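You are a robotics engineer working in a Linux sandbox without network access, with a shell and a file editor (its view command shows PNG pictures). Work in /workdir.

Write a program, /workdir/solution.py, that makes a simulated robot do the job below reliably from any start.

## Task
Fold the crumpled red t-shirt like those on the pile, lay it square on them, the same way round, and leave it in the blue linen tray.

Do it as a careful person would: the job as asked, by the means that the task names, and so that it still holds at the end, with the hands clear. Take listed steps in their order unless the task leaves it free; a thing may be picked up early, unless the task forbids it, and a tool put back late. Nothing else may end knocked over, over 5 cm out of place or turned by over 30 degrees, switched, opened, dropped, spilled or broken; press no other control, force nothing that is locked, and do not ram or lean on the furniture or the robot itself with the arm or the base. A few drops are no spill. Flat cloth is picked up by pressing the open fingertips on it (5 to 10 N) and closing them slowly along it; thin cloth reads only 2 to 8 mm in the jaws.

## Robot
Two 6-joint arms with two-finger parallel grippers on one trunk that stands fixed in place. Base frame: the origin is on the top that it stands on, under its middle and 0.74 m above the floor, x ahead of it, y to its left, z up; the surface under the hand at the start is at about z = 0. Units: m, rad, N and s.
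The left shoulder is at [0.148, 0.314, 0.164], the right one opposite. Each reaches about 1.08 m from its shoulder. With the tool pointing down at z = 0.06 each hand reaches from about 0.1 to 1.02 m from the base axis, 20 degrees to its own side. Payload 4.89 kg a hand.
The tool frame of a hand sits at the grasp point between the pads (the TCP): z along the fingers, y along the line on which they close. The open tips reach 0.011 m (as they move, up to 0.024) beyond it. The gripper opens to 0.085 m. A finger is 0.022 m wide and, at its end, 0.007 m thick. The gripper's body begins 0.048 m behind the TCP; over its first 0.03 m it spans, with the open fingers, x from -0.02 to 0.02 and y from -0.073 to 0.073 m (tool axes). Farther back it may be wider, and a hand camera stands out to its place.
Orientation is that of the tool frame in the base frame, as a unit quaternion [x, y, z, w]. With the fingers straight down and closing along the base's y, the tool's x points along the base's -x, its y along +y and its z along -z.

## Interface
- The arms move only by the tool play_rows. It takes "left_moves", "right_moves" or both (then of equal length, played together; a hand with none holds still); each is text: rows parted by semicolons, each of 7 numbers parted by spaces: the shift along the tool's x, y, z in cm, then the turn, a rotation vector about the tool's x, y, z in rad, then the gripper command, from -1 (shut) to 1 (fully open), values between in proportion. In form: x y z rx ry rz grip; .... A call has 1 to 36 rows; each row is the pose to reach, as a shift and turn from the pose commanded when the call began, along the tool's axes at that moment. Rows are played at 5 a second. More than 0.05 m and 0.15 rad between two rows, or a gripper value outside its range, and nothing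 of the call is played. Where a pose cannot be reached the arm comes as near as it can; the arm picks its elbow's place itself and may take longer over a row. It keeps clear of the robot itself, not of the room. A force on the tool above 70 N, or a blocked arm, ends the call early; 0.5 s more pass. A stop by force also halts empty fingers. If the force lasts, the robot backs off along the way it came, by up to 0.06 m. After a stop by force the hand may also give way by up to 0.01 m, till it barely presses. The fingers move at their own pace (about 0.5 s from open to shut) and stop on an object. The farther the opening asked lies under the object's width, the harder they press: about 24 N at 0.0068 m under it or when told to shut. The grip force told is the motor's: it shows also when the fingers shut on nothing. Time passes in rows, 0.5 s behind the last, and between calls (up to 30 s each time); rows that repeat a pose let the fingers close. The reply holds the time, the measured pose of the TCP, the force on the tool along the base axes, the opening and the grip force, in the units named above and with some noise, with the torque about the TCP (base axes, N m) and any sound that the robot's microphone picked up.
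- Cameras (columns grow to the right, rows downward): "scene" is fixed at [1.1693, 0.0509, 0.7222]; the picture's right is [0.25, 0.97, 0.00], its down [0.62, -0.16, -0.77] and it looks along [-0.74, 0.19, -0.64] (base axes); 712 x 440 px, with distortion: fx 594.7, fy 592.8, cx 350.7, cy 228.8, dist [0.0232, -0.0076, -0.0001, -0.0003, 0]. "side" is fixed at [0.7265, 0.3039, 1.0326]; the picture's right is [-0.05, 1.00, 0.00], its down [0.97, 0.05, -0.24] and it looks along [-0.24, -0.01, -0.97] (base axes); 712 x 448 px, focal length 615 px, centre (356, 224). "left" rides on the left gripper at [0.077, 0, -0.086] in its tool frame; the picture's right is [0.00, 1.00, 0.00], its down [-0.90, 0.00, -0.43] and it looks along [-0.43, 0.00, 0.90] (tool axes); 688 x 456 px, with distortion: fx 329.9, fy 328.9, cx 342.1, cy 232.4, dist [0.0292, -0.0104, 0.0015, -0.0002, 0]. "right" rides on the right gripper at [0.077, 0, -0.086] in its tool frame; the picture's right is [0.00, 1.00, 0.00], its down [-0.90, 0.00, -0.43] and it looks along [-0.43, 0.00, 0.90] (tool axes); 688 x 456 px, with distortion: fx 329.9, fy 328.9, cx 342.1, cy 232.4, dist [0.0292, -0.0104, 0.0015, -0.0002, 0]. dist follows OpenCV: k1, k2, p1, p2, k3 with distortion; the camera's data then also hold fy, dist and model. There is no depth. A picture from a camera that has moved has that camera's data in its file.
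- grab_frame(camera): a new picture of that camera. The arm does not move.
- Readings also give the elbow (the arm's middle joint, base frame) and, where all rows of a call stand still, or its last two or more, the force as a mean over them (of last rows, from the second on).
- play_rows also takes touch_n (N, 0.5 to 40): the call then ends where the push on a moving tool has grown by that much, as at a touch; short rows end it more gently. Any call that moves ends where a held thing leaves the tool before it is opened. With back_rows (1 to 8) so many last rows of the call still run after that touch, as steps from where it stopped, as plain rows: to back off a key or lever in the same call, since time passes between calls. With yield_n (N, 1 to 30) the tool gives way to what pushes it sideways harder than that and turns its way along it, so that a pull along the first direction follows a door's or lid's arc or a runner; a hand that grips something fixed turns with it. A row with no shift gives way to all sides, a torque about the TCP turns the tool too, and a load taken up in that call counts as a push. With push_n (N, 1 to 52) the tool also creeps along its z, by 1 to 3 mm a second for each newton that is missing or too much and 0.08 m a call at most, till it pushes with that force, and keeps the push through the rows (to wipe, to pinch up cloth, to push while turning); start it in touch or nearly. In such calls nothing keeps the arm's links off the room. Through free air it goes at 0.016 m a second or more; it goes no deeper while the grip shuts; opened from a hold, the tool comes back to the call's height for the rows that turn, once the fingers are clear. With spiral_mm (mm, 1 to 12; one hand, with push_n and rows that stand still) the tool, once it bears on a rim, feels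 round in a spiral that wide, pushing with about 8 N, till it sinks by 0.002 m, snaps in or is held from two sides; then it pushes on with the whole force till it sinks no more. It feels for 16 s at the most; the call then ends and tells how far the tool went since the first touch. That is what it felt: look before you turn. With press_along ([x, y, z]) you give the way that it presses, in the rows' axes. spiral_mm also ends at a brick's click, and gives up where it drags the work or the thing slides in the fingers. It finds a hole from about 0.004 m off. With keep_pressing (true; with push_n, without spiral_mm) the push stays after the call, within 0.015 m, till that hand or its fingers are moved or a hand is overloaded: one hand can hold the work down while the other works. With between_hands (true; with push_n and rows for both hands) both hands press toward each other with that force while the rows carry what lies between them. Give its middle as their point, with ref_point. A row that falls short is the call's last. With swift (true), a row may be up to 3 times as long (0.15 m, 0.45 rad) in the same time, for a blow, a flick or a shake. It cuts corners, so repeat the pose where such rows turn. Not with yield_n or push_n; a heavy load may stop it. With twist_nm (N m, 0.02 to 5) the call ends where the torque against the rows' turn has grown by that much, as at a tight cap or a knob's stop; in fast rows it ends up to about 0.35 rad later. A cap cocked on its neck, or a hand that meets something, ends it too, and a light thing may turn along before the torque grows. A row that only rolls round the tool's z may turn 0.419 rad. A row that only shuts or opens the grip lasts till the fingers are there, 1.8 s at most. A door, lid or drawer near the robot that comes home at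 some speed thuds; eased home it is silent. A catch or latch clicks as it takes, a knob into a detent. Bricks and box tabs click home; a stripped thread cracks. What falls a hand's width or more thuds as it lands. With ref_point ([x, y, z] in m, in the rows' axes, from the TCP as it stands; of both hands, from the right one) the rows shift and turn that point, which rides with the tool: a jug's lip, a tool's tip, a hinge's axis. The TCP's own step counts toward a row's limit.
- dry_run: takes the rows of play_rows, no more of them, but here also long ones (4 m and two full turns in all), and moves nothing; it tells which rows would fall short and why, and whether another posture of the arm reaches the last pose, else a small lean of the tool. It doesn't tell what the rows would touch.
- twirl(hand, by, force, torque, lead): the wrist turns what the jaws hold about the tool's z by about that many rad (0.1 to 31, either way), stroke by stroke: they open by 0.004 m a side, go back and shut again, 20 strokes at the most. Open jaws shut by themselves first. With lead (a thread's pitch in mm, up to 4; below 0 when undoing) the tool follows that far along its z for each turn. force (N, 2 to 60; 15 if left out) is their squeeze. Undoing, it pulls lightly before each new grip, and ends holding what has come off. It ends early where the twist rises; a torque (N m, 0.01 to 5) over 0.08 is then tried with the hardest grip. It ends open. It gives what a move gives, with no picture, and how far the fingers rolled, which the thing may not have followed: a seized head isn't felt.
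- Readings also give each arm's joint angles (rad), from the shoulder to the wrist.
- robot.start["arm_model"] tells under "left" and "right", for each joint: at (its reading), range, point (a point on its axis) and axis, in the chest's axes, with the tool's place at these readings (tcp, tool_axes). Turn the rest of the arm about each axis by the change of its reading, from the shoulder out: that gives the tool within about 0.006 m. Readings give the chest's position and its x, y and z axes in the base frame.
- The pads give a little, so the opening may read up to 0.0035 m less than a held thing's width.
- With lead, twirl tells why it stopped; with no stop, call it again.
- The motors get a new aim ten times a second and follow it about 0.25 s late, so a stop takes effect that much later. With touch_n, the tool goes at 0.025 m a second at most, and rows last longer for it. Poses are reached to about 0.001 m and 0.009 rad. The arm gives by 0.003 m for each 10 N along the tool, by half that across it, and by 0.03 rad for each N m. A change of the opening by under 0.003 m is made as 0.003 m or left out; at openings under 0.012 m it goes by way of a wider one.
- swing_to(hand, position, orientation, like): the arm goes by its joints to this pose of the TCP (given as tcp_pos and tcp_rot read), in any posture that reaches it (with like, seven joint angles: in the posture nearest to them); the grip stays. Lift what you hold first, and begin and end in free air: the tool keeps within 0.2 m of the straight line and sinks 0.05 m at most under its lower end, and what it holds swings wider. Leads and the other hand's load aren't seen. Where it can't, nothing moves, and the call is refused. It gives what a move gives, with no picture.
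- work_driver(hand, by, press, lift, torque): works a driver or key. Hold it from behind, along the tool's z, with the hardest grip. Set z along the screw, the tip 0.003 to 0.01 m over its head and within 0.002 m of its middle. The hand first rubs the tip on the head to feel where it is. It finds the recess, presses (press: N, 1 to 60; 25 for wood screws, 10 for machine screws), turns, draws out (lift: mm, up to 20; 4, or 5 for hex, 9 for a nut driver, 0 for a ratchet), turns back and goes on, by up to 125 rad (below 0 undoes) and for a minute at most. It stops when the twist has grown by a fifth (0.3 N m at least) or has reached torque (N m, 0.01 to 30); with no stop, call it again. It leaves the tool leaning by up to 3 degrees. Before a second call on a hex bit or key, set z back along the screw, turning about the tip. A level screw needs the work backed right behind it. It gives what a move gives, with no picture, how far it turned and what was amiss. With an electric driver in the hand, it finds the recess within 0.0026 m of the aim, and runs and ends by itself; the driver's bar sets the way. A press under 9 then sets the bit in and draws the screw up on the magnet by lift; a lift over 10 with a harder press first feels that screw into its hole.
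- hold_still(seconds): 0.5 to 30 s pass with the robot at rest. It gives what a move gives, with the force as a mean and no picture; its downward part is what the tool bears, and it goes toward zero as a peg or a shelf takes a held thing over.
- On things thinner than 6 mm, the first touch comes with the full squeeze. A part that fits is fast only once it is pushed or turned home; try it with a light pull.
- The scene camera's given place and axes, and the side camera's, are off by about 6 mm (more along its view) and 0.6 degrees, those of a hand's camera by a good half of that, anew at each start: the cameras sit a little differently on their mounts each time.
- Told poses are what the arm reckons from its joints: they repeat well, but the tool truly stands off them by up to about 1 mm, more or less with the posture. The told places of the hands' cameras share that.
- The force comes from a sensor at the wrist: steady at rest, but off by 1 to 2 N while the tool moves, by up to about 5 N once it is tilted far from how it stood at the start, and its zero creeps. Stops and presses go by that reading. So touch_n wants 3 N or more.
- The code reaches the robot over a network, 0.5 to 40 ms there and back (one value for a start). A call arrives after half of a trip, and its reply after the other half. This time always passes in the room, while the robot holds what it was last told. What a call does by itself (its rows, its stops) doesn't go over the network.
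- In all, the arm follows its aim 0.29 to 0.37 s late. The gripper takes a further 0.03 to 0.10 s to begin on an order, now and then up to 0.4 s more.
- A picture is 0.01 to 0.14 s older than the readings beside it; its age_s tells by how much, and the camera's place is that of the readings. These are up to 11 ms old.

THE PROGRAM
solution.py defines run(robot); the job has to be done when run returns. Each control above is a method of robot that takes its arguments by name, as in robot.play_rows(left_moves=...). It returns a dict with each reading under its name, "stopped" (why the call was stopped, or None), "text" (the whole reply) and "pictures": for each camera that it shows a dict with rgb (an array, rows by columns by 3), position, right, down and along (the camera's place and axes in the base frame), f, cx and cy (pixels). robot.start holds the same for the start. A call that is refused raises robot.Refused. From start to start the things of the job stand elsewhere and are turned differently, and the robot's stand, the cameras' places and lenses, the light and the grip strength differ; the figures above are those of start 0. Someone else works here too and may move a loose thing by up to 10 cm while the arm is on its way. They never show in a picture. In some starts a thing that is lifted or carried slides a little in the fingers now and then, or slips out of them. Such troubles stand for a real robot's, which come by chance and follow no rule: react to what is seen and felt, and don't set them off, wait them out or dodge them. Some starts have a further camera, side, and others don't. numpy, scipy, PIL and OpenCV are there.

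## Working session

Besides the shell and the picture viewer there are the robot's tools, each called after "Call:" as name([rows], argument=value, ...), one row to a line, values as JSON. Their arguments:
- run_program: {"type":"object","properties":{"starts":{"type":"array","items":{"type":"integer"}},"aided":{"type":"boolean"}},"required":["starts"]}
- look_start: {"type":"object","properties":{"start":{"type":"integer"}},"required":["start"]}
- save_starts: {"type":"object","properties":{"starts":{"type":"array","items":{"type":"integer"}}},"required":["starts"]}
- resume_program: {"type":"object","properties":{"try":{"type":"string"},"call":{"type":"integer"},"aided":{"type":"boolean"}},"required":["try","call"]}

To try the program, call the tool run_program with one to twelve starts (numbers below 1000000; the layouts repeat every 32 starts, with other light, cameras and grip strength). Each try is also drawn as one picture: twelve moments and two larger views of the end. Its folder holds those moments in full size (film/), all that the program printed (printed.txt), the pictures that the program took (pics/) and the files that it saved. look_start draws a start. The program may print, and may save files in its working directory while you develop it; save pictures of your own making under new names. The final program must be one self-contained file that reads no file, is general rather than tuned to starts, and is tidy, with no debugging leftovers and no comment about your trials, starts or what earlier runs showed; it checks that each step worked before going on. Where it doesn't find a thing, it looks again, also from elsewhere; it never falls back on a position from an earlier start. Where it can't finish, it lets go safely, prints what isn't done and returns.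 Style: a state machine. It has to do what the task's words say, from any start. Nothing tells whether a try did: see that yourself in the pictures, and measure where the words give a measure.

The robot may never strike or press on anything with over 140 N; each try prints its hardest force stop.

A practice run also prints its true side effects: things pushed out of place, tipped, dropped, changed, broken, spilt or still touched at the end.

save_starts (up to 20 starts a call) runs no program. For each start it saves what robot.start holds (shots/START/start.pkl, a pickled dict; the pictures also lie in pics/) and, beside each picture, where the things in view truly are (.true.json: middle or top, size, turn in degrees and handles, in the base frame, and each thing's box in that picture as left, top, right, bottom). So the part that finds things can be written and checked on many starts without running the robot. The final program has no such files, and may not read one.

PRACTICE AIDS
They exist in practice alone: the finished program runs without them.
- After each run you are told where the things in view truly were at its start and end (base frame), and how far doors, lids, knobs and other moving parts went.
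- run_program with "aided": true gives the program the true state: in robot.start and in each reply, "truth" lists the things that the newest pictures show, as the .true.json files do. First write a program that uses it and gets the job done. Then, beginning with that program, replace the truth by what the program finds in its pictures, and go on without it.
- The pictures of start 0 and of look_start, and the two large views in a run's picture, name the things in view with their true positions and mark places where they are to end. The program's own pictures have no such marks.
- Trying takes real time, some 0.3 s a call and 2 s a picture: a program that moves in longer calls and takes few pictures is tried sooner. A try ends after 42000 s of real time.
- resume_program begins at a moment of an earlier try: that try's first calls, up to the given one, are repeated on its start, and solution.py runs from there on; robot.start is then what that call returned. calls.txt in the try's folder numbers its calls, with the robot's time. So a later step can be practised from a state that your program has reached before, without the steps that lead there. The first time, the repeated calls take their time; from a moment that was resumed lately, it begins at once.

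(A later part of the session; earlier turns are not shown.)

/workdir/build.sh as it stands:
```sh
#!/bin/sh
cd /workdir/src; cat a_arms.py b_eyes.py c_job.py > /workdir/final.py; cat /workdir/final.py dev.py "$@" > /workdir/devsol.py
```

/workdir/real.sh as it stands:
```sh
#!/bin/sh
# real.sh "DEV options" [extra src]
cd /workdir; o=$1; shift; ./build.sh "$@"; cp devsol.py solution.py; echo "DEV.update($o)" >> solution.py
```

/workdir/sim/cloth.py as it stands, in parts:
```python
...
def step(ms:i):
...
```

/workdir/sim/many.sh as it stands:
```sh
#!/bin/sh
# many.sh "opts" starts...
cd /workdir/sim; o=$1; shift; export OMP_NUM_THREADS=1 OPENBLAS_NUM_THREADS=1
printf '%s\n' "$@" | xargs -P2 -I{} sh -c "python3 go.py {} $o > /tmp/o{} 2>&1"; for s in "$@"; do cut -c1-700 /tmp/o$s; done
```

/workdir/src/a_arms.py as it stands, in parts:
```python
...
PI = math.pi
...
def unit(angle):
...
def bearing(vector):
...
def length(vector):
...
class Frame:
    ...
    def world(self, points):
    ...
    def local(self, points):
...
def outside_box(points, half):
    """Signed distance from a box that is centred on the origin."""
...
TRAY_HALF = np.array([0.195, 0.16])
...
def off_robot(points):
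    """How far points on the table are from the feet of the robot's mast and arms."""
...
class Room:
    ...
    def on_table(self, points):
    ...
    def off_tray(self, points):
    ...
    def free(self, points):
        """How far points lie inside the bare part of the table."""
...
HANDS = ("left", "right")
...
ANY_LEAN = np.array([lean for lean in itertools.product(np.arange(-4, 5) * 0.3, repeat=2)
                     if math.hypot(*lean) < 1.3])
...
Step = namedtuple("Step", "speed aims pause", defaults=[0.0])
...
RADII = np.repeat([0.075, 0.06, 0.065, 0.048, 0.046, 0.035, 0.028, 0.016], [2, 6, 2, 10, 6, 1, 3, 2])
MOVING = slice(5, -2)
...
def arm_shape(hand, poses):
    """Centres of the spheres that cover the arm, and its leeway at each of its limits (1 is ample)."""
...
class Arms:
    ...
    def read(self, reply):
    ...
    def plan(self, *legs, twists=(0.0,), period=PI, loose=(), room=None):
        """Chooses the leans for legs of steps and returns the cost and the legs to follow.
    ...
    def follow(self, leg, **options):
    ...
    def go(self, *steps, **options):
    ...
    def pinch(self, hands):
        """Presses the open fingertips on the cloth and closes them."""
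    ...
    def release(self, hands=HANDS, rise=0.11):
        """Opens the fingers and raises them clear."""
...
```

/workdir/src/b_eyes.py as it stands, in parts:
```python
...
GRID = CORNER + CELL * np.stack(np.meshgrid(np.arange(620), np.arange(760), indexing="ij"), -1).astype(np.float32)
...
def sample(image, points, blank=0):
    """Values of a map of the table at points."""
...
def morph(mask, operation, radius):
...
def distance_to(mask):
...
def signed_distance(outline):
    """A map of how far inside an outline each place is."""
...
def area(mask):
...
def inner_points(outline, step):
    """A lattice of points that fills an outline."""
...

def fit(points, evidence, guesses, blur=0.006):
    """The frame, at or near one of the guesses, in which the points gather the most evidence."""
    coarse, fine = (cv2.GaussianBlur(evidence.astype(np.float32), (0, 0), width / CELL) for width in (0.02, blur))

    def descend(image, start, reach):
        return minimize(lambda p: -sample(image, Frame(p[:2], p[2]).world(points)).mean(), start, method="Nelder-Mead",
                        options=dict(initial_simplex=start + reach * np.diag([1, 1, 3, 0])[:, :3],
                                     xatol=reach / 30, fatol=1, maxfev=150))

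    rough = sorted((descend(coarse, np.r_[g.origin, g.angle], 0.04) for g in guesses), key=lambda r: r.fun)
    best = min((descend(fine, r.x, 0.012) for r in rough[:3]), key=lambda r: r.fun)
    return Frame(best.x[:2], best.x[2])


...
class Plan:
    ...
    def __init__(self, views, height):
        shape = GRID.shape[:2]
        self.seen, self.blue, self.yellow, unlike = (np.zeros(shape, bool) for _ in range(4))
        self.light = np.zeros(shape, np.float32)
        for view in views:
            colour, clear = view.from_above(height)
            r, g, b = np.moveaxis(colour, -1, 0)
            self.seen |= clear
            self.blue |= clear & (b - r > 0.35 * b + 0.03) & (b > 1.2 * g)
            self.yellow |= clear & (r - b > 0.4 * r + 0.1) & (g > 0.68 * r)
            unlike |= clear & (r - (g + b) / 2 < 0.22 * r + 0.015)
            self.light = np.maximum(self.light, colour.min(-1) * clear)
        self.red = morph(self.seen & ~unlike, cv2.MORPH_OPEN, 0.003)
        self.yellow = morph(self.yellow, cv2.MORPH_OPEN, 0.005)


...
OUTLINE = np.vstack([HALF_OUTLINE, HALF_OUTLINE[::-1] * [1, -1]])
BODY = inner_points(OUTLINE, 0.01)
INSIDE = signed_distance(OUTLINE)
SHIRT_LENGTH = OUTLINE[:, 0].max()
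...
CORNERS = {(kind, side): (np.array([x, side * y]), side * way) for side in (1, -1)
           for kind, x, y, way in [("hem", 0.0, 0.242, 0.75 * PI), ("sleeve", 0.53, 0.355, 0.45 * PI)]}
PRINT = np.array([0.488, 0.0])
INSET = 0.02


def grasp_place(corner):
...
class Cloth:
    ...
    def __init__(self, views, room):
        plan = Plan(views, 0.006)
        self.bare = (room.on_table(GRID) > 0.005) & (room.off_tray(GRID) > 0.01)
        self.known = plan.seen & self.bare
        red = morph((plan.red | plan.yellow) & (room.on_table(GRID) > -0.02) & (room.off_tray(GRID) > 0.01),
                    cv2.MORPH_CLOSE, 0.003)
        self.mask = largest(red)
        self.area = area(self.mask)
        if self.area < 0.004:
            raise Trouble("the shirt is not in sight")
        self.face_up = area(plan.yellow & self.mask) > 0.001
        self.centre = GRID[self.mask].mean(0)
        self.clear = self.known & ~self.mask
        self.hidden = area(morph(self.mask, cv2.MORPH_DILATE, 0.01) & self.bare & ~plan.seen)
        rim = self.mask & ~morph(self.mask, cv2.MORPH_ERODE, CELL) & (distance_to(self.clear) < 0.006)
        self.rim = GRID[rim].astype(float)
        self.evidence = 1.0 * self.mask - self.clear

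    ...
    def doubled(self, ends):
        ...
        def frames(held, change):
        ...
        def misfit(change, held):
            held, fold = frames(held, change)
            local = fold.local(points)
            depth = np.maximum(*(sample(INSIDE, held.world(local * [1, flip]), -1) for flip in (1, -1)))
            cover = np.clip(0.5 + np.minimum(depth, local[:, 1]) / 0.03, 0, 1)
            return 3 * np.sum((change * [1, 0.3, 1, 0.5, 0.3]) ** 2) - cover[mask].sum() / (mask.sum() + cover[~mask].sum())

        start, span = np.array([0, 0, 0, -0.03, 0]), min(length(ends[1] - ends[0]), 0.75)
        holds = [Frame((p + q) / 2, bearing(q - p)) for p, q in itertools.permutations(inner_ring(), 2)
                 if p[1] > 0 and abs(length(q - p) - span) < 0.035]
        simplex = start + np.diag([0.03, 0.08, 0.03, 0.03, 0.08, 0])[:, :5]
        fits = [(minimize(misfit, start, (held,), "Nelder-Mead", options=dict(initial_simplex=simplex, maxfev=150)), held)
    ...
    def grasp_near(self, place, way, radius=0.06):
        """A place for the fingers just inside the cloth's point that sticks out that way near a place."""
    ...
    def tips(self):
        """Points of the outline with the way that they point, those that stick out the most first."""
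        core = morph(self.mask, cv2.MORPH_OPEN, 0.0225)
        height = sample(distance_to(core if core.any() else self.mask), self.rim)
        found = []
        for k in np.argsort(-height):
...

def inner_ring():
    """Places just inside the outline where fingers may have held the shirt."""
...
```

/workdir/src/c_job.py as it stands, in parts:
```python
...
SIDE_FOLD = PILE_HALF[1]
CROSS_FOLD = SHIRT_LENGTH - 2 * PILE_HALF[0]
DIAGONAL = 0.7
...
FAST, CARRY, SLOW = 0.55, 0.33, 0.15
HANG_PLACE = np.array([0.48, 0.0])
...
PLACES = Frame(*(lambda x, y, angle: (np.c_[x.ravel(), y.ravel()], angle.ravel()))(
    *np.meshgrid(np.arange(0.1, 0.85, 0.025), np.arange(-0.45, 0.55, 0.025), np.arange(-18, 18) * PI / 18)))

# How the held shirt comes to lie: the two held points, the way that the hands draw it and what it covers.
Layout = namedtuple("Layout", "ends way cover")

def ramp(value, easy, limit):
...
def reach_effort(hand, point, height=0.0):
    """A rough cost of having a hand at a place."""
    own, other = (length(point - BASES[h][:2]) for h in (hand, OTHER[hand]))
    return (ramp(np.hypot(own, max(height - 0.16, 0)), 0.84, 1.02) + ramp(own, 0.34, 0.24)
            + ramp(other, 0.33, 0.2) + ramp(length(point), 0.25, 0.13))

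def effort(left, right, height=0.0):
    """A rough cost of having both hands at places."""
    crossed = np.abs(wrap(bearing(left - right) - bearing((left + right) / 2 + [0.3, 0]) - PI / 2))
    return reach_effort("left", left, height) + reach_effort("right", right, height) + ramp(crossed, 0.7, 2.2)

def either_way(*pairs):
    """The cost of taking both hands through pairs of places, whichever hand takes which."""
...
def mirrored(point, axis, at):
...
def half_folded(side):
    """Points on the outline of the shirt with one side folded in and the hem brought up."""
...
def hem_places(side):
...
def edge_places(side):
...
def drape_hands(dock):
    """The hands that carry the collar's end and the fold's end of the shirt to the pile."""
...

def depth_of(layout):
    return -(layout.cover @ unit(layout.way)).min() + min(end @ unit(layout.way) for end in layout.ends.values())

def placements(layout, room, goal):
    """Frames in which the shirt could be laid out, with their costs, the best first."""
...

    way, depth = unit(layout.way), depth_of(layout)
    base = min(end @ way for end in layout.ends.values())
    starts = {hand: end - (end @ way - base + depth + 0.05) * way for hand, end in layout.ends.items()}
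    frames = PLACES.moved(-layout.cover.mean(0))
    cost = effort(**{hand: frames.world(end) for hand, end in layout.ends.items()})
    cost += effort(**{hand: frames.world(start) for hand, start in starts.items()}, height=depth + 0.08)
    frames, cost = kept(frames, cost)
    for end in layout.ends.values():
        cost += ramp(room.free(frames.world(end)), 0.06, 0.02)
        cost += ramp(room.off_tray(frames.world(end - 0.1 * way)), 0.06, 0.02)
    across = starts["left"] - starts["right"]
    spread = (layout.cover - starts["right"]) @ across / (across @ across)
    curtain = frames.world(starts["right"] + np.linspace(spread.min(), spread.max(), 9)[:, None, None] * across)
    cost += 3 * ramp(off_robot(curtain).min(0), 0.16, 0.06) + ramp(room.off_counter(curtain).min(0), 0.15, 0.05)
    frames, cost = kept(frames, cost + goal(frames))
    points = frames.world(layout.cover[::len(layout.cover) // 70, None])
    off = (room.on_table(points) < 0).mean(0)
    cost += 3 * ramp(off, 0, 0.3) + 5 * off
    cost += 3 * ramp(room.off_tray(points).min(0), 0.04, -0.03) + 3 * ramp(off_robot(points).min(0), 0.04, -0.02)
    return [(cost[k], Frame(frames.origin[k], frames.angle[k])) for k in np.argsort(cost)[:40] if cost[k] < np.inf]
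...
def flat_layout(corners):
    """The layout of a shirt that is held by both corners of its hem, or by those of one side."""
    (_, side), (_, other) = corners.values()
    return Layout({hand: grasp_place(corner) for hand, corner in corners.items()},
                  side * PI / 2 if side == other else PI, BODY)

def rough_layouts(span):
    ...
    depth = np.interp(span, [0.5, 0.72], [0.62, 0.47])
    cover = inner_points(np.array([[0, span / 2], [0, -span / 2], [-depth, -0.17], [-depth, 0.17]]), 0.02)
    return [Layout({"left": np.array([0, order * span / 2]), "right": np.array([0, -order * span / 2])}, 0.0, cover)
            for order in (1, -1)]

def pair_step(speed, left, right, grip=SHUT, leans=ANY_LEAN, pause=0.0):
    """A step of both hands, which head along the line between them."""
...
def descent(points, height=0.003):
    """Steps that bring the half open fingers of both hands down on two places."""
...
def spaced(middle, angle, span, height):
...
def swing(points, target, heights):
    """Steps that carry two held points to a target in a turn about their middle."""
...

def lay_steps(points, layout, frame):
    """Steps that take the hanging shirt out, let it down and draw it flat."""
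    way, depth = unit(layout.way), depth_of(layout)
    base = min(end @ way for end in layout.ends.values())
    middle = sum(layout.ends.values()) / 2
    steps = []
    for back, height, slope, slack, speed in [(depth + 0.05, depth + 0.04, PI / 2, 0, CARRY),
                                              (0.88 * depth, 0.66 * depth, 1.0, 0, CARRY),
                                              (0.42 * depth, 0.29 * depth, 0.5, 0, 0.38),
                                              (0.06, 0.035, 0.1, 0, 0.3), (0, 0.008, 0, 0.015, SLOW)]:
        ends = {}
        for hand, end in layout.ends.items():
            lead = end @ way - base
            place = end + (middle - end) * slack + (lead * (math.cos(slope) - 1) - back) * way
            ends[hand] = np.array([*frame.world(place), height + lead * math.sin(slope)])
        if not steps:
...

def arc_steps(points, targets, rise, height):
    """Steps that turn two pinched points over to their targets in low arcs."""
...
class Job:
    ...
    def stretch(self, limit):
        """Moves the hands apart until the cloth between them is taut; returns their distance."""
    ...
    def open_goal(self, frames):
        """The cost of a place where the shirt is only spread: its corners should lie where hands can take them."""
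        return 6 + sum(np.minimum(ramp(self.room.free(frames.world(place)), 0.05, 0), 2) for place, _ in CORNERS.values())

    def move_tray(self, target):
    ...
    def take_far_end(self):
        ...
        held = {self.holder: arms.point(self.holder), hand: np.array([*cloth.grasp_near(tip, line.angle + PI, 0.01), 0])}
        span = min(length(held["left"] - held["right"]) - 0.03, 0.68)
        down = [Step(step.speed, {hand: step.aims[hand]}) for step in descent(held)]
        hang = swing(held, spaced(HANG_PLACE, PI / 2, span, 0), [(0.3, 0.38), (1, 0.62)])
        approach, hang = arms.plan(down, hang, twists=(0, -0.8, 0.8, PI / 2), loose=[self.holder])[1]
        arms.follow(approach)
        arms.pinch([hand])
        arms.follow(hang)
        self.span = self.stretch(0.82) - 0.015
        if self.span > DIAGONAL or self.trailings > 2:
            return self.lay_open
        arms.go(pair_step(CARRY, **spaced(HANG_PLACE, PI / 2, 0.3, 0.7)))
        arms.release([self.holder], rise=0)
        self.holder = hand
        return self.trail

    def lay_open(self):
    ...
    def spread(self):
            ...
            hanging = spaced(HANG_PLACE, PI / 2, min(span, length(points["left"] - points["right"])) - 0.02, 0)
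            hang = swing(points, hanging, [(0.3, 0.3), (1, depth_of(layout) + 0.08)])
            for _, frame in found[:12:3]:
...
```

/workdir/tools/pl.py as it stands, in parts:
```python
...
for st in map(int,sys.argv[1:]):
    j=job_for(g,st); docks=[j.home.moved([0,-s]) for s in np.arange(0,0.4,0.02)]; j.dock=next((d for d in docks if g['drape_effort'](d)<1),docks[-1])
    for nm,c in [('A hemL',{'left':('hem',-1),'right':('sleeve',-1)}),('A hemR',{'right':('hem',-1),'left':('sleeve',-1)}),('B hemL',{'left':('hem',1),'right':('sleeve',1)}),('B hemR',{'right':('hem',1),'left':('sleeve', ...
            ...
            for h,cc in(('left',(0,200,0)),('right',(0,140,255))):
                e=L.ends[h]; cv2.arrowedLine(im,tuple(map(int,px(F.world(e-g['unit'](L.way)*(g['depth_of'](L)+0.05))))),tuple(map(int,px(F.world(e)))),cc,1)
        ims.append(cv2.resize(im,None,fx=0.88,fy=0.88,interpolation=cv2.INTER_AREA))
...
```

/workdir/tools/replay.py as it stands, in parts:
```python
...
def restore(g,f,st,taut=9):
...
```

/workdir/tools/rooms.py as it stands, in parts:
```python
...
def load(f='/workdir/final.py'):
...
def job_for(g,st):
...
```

View /workdir/view/o.jpg

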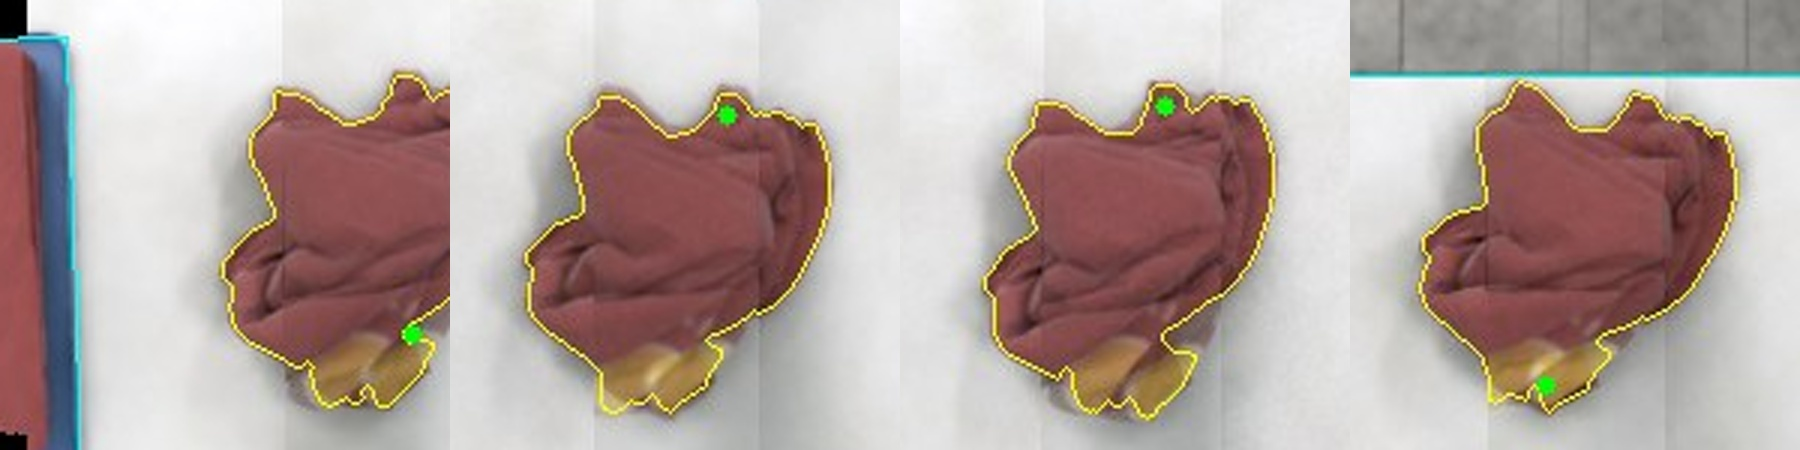

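```bash
cd /workdir; python3 - <<'E'
p='src/b_eyes.py'; s=open(p).read()
s=s.replace('''        self.seen, self.blue, self.yellow, unlike = (np.zeros(shape, bool) for _ in range(4))''','''        self.seen, self.blue, self.yellow, unlike = (np.zeros(shape, bool) for _ in range(4))''')
s=s.replace('''            self.yellow |= clear & (r - b > 0.4 * r + 0.1) & (g > 0.68 * r)
            unlike |= clear & (r - (g + b) / 2 < 0.22 * r + 0.015)
''','''            yellow = clear & (r - b > 0.4 * r + 0.1) & (g > 0.68 * r)
            self.yellow |= yellow
            unlike |= clear & ~yellow & (r - (g + b) / 2 < 0.22 * r + 0.015)
''')
s=s.replace('''        red = morph((plan.red | plan.yellow) & (room.on_table(GRID) > -0.02) & (room.off_tray(GRID) > 0.01),
                    cv2.MORPH_CLOSE, 0.003)
''','''        red = morph(plan.red & (room.on_table(GRID) > -0.02) & (room.off_tray(GRID) > 0.01), cv2.MORPH_CLOSE, 0.003)
''')
s=s.replace('''        self.face_up = area(plan.yellow & self.mask) > 0.001
''','''        self.print = plan.yellow & self.mask
        self.face_up = area(self.print) > 0.001
''')
s=s.replace('''        height = sample(distance_to(core if core.any() else self.mask), self.rim)
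''','''        height = sample(distance_to(core if core.any() else self.mask) * (distance_to(self.print) > 0.06), self.rim)
''')
s=s.replace('''INSIDE = signed_distance(OUTLINE)''','''COVER = np.vstack([inner_points(OUTLINE, 0.06), OUTLINE])
INSIDE = signed_distance(OUTLINE)''')
open(p,'w').write(s)
p='src/c_job.py'; s=open(p).read()
s=s.replace("side * PI / 2 if side == other else PI, BODY)","side * PI / 2 if side == other else PI, COVER)")
s=s.replace('''    cover = inner_points(np.array([[0, span / 2], [0, -span / 2], [-depth, -0.17], [-depth, 0.17]]), 0.02)
''','''    outline = np.array([[0, span / 2], [0, -span / 2], [-depth, -0.17], [-depth, 0.17]])
    cover = np.vstack([inner_points(outline, 0.06), outline])
''')
s=s.replace("points = frames.world(layout.cover[::len(layout.cover) // 70, None])","points = frames.world(layout.cover[:, None])")
s=s.replace("3 * ramp(off_robot(points).min(0), 0.04, -0.02)","3 * ramp(off_robot(points).min(0), 0.05, 0)")
s=s.replace('''        return 6 + sum(np.minimum(ramp(self.room.free(frames.world(place)), 0.05, 0), 2) for place, _ in CORNERS.values())
''','''        sides = [[frames.world(grasp_place((kind, side))) for kind in ("hem", "sleeve")] for side in (1, -1)]
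        return 6 + sum(np.minimum(effort(*pair) + sum(ramp(self.room.free(p), 0.05, 0.015) for p in pair), 4)
                       for pair in sides)
''')
open(p,'w').write(s)
E
./build.sh; cat > tools/tips.py <<'E'
import sys,json; sys.path.insert(0,'/workdir/tools'); from replay import *
import glob,cv2
g=load(); ims=[]
def views(d,idx,job):
    V=[]
    for i in idx:
        f=glob.glob(f'{d}/pics/{i:03d}_*.png')[0]; p=json.load(open(f[:-3]+'json')); p['rgb']=cv2.imread(f)[:,:,::-1]; h=f.split('_')[-1][:-4]
        M=np.array([p['right'],p['down'],p['along']]).T; CAM=np.array([[0,1,0],[-0.9027,0,-0.4303],[-0.4303,0,0.9027]]).T; Rm=R.from_matrix(M@CAM.T)
        rep=dict(job.arms.reply); rep[h+'_tcp_rot']=Rm.as_quat(); rep[h+'_tcp_pos']=np.array(p['position'])-Rm.apply([0.077,0,-0.086]); job.arms.read(rep); V.append((p,h))
    return [g['View'](p,h,job.arms) for p,h in V]
if __name__=='__main__':
  for st in (22,1,0,13):
    d=f'/workdir/runs/007_start{st}'; job,r,S=restore(g,d+'/s008_pull_out.pkl',st); c=g['Cloth'](views(d,(10,11),job),job.room)
    print(st,[np.round(t,3).tolist() for t,w in c.tips()[:3]],np.round(c.grasp_near(*c.tips()[0],0.01),3))
E
python3 tools/tips.py; rm -f view/o.jpg; python3 tools/pl.py 22 1 0 13
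```

```text
Traceback (most recent call last):
  File "/workdir/tools/tips.py", line 13, in <module>
    d=f'/workdir/runs/007_start{st}'; job,r,S=restore(g,d+'/s008_pull_out.pkl',st); c=g['Cloth'](views(d,(10,11),job),job.room)
                                                                                                 ~~~~~^^^^^^^^^^^^^^^
  File "/workdir/tools/tips.py", line 7, in views
    f=glob.glob(f'{d}/pics/{i:03d}_*.png')[0]; p=json.load(open(f[:-3]+'json')); p['rgb']=cv2.imread(f)[:,:,::-1]; h=f.split('_')[-1][:-4]
      ~~~~~~~~~~~~~~~~~~~~~~~~~~~~~~~~~~~~^^^
IndexError: list index out of range
```

View /workdir/view/o.jpg

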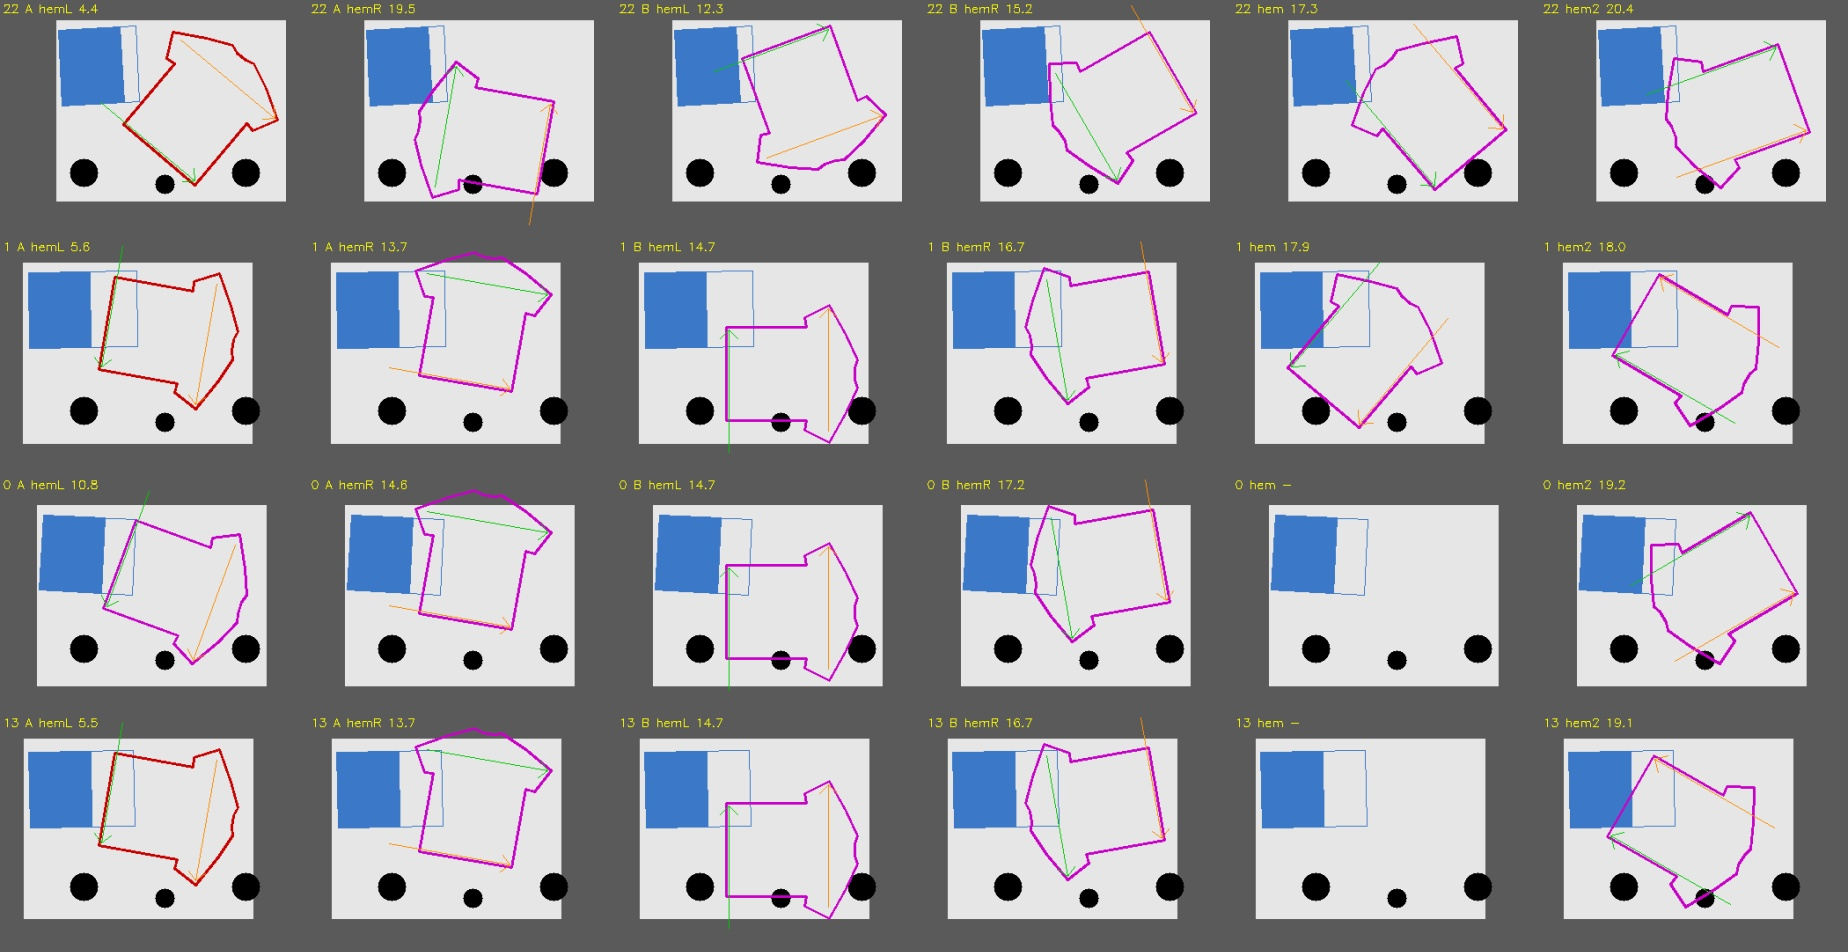

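```bash
cd /workdir; python3 - <<'E'
p='src/b_eyes.py'; s=open(p).read()
s=s.replace('''def fit(points, evidence''','''def rim_points(outline, step):
    """Points all along an outline."""
    return np.vstack([np.linspace(a, b, math.ceil(length(b - a) / step), endpoint=False)
                      for a, b in zip(outline, np.roll(outline, -1, 0))])


def cover_points(outline):
    return np.vstack([inner_points(outline, 0.07), rim_points(outline, 0.05)])


def fit(points, evidence''')
s=s.replace("COVER = np.vstack([inner_points(OUTLINE, 0.06), OUTLINE])","COVER = cover_points(OUTLINE)")
a=s.index('def inner_ring'); s=s[:a].rstrip()+'\n'
s=s.replace("itertools.permutations(inner_ring(), 2)","itertools.permutations(HOLDS, 2)")
s=s.replace('''INSET = 0.02
''','''INSET = 0.02
HOLDS = [place - INSET * unit(bearing(place - BODY.mean(0))) for place in rim_points(OUTLINE, 0.035)]
''')
open(p,'w').write(s)
p='src/c_job.py'; s=open(p).read()
s=s.replace('''    outline = np.array([[0, span / 2], [0, -span / 2], [-depth, -0.17], [-depth, 0.17]])
    cover = np.vstack([inner_points(outline, 0.06), outline])
''','''    cover = cover_points(np.array([[0, span / 2], [0, -span / 2], [-depth, -0.17], [-depth, 0.17]]))
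''')
open(p,'w').write(s)
E
./build.sh; ls runs/007_start22/pics | sed -n 9,30p | tr '\n' ' '; cat > /tmp/t.py <<'E'
import sys; sys.path.insert(0,'/workdir/tools'); from replay import *
g=load(); globals().update({k:v for k,v in g.items() if not k.startswith('__')})
job,r,S=restore(g,'/workdir/runs/007_start0/s008_pull_out.pkl',0); room=job.room; print(room.tray.origin,job.dock.origin)
L=flat_layout({'left':('hem',-1),'right':('sleeve',-1)})
f=placements(L,room,job.folding_goal); print([(round(c,1),F.origin,round(math.degrees(F.angle))) for c,F in f[:3]])
f=placements(L,room,lambda F:0)
side=-1
for c,shirt in f[:40:4]:
    flap = [grasp_place((kind, side)) for kind in ("hem", "sleeve")]; over = [mirrored(p, 1, side * SIDE_FOLD) for p in flap]; hem, edge = hem_places(side), edge_places(side); raised = [mirrored(p, 0, CROSS_FOLD) for p in hem]
    flap, over, hem, raised, edge = ([shirt.world(p) for p in pair] for pair in (flap, over, hem, raised, edge))
    print(round(c,1),shirt.origin,round(math.degrees(shirt.angle)),np.array([either_way(flap,over),either_way(hem,raised),effort(**dict(zip(drape_hands(job.dock), edge)))]),np.array([room.free(p) for p in flap+hem+edge]).round(2),np.array([room.free(shirt.world(p)) for p in [(SHIRT_LENGTH, 0.07), (SHIRT_LENGTH, -0.07), (0.64, -side * SIDE_FOLD)]]).round(2),outside_box(job.dock.local(shirt.world(half_folded(side))),TRAY_HALF).min().round(2))
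E
python3 /tmp/t.py
```

```text
002_left.json 002_left.png 003_right.json 003_right.png 005_left.json 005_left.png 008_left.json 008_left.png 009_right.json 009_right.png 011_left.json 011_left.png 012_right.json 012_right.png 017_scene.json 017_scene.png 020_scene.json 020_scene.png 022_scene.json 022_scene.png 023_right.json 023_right.png [0.546 0.484] [0.534 0.305]
[(np.float64(6.9), array([0.51, 0.29]), -100)]
2.9 [0.493 0.224] -110 [1.895   inf   inf] [0.08 0.11 0.09 0.14 0.09 0.21] [0.08 0.06 0.09] 0.19
```

```bash
cd /workdir; cat > /tmp/t.py <<'E'
import sys; sys.path.insert(0,'/workdir/tools'); from replay import *
g=load(); globals().update({k:v for k,v in g.items() if not k.startswith('__')})
for z in (0,0.1,0.3,0.45,0.52,0.62,0.73,0.8):
    out=[]
    for need in (0.05,0.6):
        best=0
        for r in np.arange(0.6,1.2,0.01):
            P=np.c_[np.tile([0.06+r,0.42,z,PI/2],(len(ANY_LEAN),1)),ANY_LEAN,np.zeros(len(ANY_LEAN))]
            S,l=arm_shape('left',P)
            if ((l.min(1)>need)&((S[:,MOVING,2]-RADII[MOVING]).min(1)>0)).any(): best=r
        out+=[best,math.hypot(best,max(z-0.16,0))]
    print(z,np.round(out,2))
E
python3 /tmp/t.py
```

```text
0 [1.04 1.04 1.02 1.02]
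0.1 [1.09 1.09 1.07 1.07]
0.3 [1.08 1.09 1.06 1.07]
0.45 [1.04 1.08 1.02 1.06]
0.52 [1.01 1.07 0.99 1.05]
0.62 [0.95 1.06 0.93 1.04]
0.73 [0.87 1.04 0.84 1.02]
0.8 [0.79 1.02 0.76 0.99]
```

```bash
cd /workdir; python3 - <<'E'
p='src/c_job.py'; s=open(p).read()
s=s.replace("np.arange(0.1, 0.85, 0.025), np.arange(-0.45, 0.55, 0.025), np.arange(-18, 18) * PI / 18)","np.arange(0.1, 0.85, 0.02), np.arange(-0.45, 0.55, 0.02), np.arange(-24, 24) * PI / 24)")
s=s.replace('''# How the held shirt comes to lie: the two held points, the way that the hands draw it and what it covers.
Layout = namedtuple("Layout", "ends way cover")''','''# How the held shirt comes to lie: the two held points, the way that the hands draw it, how far it
# trails behind them and what it covers.
Layout = namedtuple("Layout", "ends way depth cover")''')
s=s.replace("ramp(np.hypot(own, max(height - 0.16, 0)), 0.84, 1.02)","ramp(np.hypot(own, max(height - 0.16, 0)), 0.85, 1.04)")
s=s.replace('''def effort(left, right, height=0.0):''','''def effort(left, right, heights=(0.0, 0.0)):''')
s=s.replace('''    return reach_effort("left", left, height) + reach_effort("right", right, height) + ramp(crossed, 0.7, 2.2)''','''    return sum(map(reach_effort, HANDS, (left, right), heights)) + ramp(crossed, 0.7, 2.2)''')
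a=s.index('def depth_of'); b=s.index('def placements')
s=s[:a]+'''def held_places(layout, back, height, slope):
    """Where the hands are, some way back from their last places, while the cloth below them has that slope."""
    way = unit(layout.way)
    leads = {hand: end @ way - min(e @ way for e in layout.ends.values()) for hand, end in layout.ends.items()}
    return {hand: np.array([*(layout.ends[hand] + (leads[hand] * (math.cos(slope) - 1) - back) * way),
                            height + leads[hand] * math.sin(slope)]) for hand in HANDS}


'''+s[b:]
s=s.replace('''    way, depth = unit(layout.way), depth_of(layout)
    base = min(end @ way for end in layout.ends.values())
    starts = {hand: end - (end @ way - base + depth + 0.05) * way for hand, end in layout.ends.items()}
''','''    left, right = held_places(layout, layout.depth + 0.05, layout.depth + 0.04, PI / 2).values()
''')
s=s.replace('''    cost += effort(**{hand: frames.world(start) for hand, start in starts.items()}, height=depth + 0.08)
''','''    cost += effort(frames.world(left), frames.world(right), (left[2], right[2]))
''')
s=s.replace("frames.world(end - 0.1 * way)","frames.world(end - 0.1 * unit(layout.way))")
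s=s.replace('''    across = starts["left"] - starts["right"]
    spread = (layout.cover - starts["right"]) @ across / (across @ across)
    curtain = frames.world(starts["right"] + np.linspace(spread.min(), spread.max(), 9)[:, None, None] * across)
''','''    across = unit(layout.way + PI / 2)
    spread = (layout.cover - right[:2]) @ across
    curtain = frames.world(right[:2] + np.linspace(spread.min(), spread.max(), 9)[:, None, None] * across)
''')
s=s.replace('''    return Layout({hand: grasp_place(corner) for hand, corner in corners.items()},
                  side * PI / 2 if side == other else PI, COVER)''','''    way, depth = (side * PI / 2, 0.55) if side == other else (PI, 0.65)
    return Layout({hand: grasp_place(corner) for hand, corner in corners.items()}, way, depth, COVER)''')
s=s.replace('''    return [Layout({"left": np.array([0, order * span / 2]), "right": np.array([0, -order * span / 2])}, 0.0, cover)
            for order in (1, -1)]''','''    return [Layout({"left": np.array([0, y]), "right": np.array([0, -y])}, 0.0, depth, cover)
            for y in (span / 2, -span / 2)]''')
a=s.index('def lay_steps'); b=s.index('def arc_steps')
s=s[:a]+'''def lay_steps(points, layout, frame):
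    """Steps that take the hanging shirt out, let it down and draw it flat."""
    depth, steps = layout.depth, []
    for speed, *stage in [(CARRY, depth + 0.05, depth + 0.04, PI / 2), (CARRY, 0.88 * depth, 0.66 * depth, 1.0),
                          (0.38, 0.42 * depth, 0.29 * depth, 0.5), (0.3, 0.06, 0.035, 0.1), (SLOW, 0, 0.008, 0)]:
        ends = {hand: np.array([*frame.world(p), p[2]]) for hand, p in held_places(layout, *stage).items()}
        if steps:
            steps.append(pair_step(speed, **ends))
        else:
            steps = swing(points, ends, [(share, depth + 0.08) for share in (0.02, 0.33, 0.66)])
            steps.append(pair_step(speed, **ends, pause=0.4))
    return steps


'''+s[b:]
s=s.replace("depth_of(layout) + 0.08","layout.depth + 0.1")
# skip the stretch when the trail is short
s=s.replace('''        span = min(length(held["left"] - held["right"]) - 0.03, 0.68)
        down = [Step(step.speed, {hand: step.aims[hand]}) for step in descent(held)]
        hang = swing(held, spaced(HANG_PLACE, PI / 2, span, 0), [(0.3, 0.38), (1, 0.62)])
        approach, hang = arms.plan(down, hang, twists=(0, -0.8, 0.8, PI / 2), loose=[self.holder])[1]
        arms.follow(approach)
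        arms.pinch([hand])
        arms.follow(hang)
        self.span = self.stretch(0.82) - 0.015
        if self.span > DIAGONAL or self.trailings > 2:
            return self.lay_open
        arms.go(pair_step(CARRY, **spaced(HANG_PLACE, PI / 2, 0.3, 0.7)))
        arms.release([self.holder], rise=0)
        self.holder = hand
        return self.trail
''','''        span = min(length(held["left"] - held["right"]) + 0.05, 0.74)
        hopeful = span > 0.6 or self.trailings > 2
        down = [Step(step.speed, {hand: step.aims[hand]}) for step in descent(held)]
        hang = swing(held, spaced(HANG_PLACE, PI / 2, span if hopeful else 0.3, 0), [(0.3, 0.38), (1, 0.62)])
        approach, hang = arms.plan(down, hang, twists=(0, -0.8, 0.8, PI / 2), loose=[self.holder])[1]
        arms.follow(approach)
        arms.pinch([hand])
        arms.follow(hang)
        if hopeful:
            self.span = self.stretch(0.82) - 0.025
            if self.span > DIAGONAL or self.trailings > 2:
                return self.lay_open
            arms.go(pair_step(CARRY, **spaced(HANG_PLACE, PI / 2, 0.3, 0.7)))
        arms.release([self.holder], rise=0)
        self.holder = hand
        return self.trail
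''')
open(p,'w').write(s)
E
./build.sh; sed -i 's/views(d,(10,11),job)/views(d,(11,12),job)/' tools/tips.py; python3 tools/tips.py; sed -i "s/g\['depth_of'\](L)/L.depth/" tools/pl.py; python3 - <<'E'
p='/workdir/tools/pl.py'; s=open(p).read()
s=s.replace("j=job_for(g,st);","j=restore(g,f'/workdir/runs/007_start{st}/s008_pull_out.pkl',st)[0] if st in(22,1,0,13) else job_for(g,st);")
open(p,'w').write(s)
E
rm -f view/o.jpg; time python3 tools/pl.py 22 1 0 13
```

```text
22 [[0.775, -0.045], [0.763, 0.055], [0.76, -0.125]] [ 0.756 -0.052]
1 [[0.697, -0.0], [0.695, 0.1], [0.672, -0.078]] [ 0.678 -0.005]
0 [[0.697, -0.013], [0.682, 0.085], [0.685, -0.09]] [ 0.679 -0.02 ]
13 [[0.79, 0.062], [0.8, 0.157], [0.67, 0.237]] [0.771 0.058]
real	0m4.347s
user	0m4.421s
sys	0m0.125s
```

View /workdir/view/o.jpg

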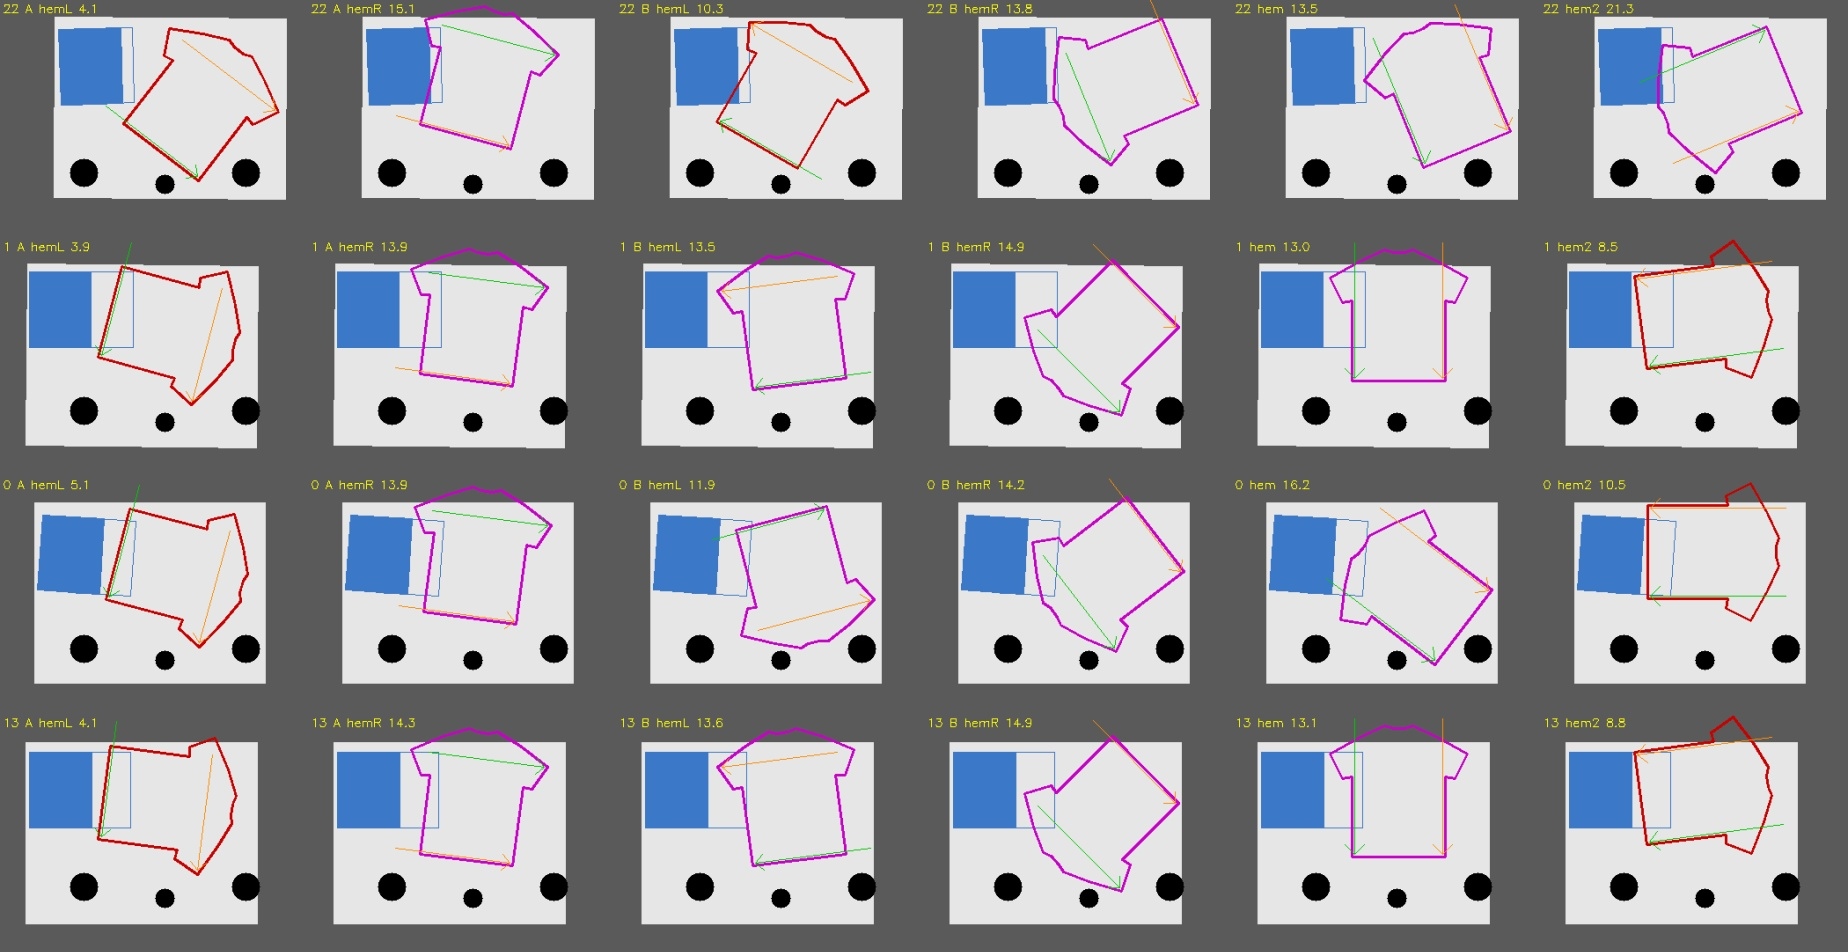

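```bash
cd /workdir; timeout 560 sim/many.sh "states=20" 1 7; rm -f view/o.jpg; python3 tools/dm.py 5 370 sim/out/1/d0[3-9]*.jpg sim/out/1/d1[0-2]*.jpg sim/out/7/d0[3-9]*.jpg sim/out/7/d1[0-2]*.jpg
```

```text
1 84s t=136 (np.False_, 'tray 0.000 edges(near far right left) [ 17.6 -26.3  77.5 -43.9] fill 0.15 neck [-0.237 -0.871  0.012] up True top 0.046') []
   survey make_room assess pull_out trail take_far_end trail take_far_end trail take_far_end lay_open assess pull_out trail take_far_end trail take_far_end trail take_far_end lay_open
7 56s t=120 (np.False_, 'tray 0.000 edges(near far right left) [ 12.2  -3.6  77.2 -47.7] fill 0.13 neck [-0.273 -0.56   0.058] up True top 0.339') []
   survey make_room assess pull_out trail take_far_end lay_open assess spread assess spread pull_out trail take_far_end lay_open assess spread assess spread pull_out
```

```bash
cd /workdir; grep -v "play\|truth" sim/out/7/log.txt | cut -c1-160 | sed -n 14,50p; ./real.sh "max_miss=1,states=20,film=1"
```

```text
   18s t= 20.1 #17   cloth area 0.085 hidden 0.0020 up False at [0.588, 0.085]
   20s t= 29.5 #21 STATE lay_open
   23s t= 36.0 #23 STATE assess
   24s t= 38.9 #26   cloth area 0.218 hidden 0.0000 up False at [0.471, -0.098]
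   24s t= 38.9 #26   match (0.912,-0.082,184.1) iou 0.688
   25s t= 38.9 #26   doubled iou 0.866
   25s t= 38.9 #26   as_laid {('hem', 1): [0.281, 0.205], ('sleeve', 1): [0.701, 0.037], ('sleeve', -1): [0.368, -0.388]}
   25s t= 38.9 #26 STATE spread
   31s t= 57.0 #32 STATE assess
   32s t= 60.3 #35   cloth area 0.267 hidden 0.0006 up True at [0.359, -0.074]
   33s t= 61.2 #38   cloth area 0.265 hidden 0.0000 up True at [0.359, -0.074]
   33s t= 61.2 #38   match (0.423,0.271,257.4) iou 0.771
   34s t= 61.2 #38   doubled iou 0.837
   34s t= 61.2 #38   as_laid {('hem', -1): [0.419, 0.218], ('hem', 1): False, ('sleeve', 1): [0.58, -0.308]}
   34s t= 61.2 #38 STATE spread
   34s t= 61.2 #38 STATE pull_out
   35s t= 67.3 #41 STATE trail
   38s t= 73.0 #42 STATE take_far_end
   39s t= 74.9 #44   cloth area 0.082 hidden 0.0012 up False at [0.596, 0.061]
   44s t= 84.7 #48 STATE lay_open
   46s t= 91.6 #50 STATE assess
   47s t= 94.9 #53   cloth area 0.193 hidden 0.0000 up False at [0.419, -0.069]
   47s t= 94.9 #53   doubled iou 0.872
   48s t= 94.9 #53   as_laid {('sleeve', 1): [0.154, 0.098], ('hem', -1): [0.524, -0.417], ('sleeve', -1): [0.665, -0.027]}
   48s t= 94.9 #53 STATE spread
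   53s t=112.0 #59 STATE assess
   54s t=114.3 #62   cloth area 0.240 hidden 0.0000 up True at [0.413, -0.143]
   54s t=114.3 #62   match (0.665,-0.444,132.3) iou 0.727
   55s t=114.3 #62   doubled iou 0.812
   55s t=114.3 #62   as_laid {('sleeve', 1): False, ('sleeve', -1): False}
   55s t=114.3 #62 STATE spread
   55s t=114.3 #62 STATE pull_out
   59s t=119.8 #65 END
```

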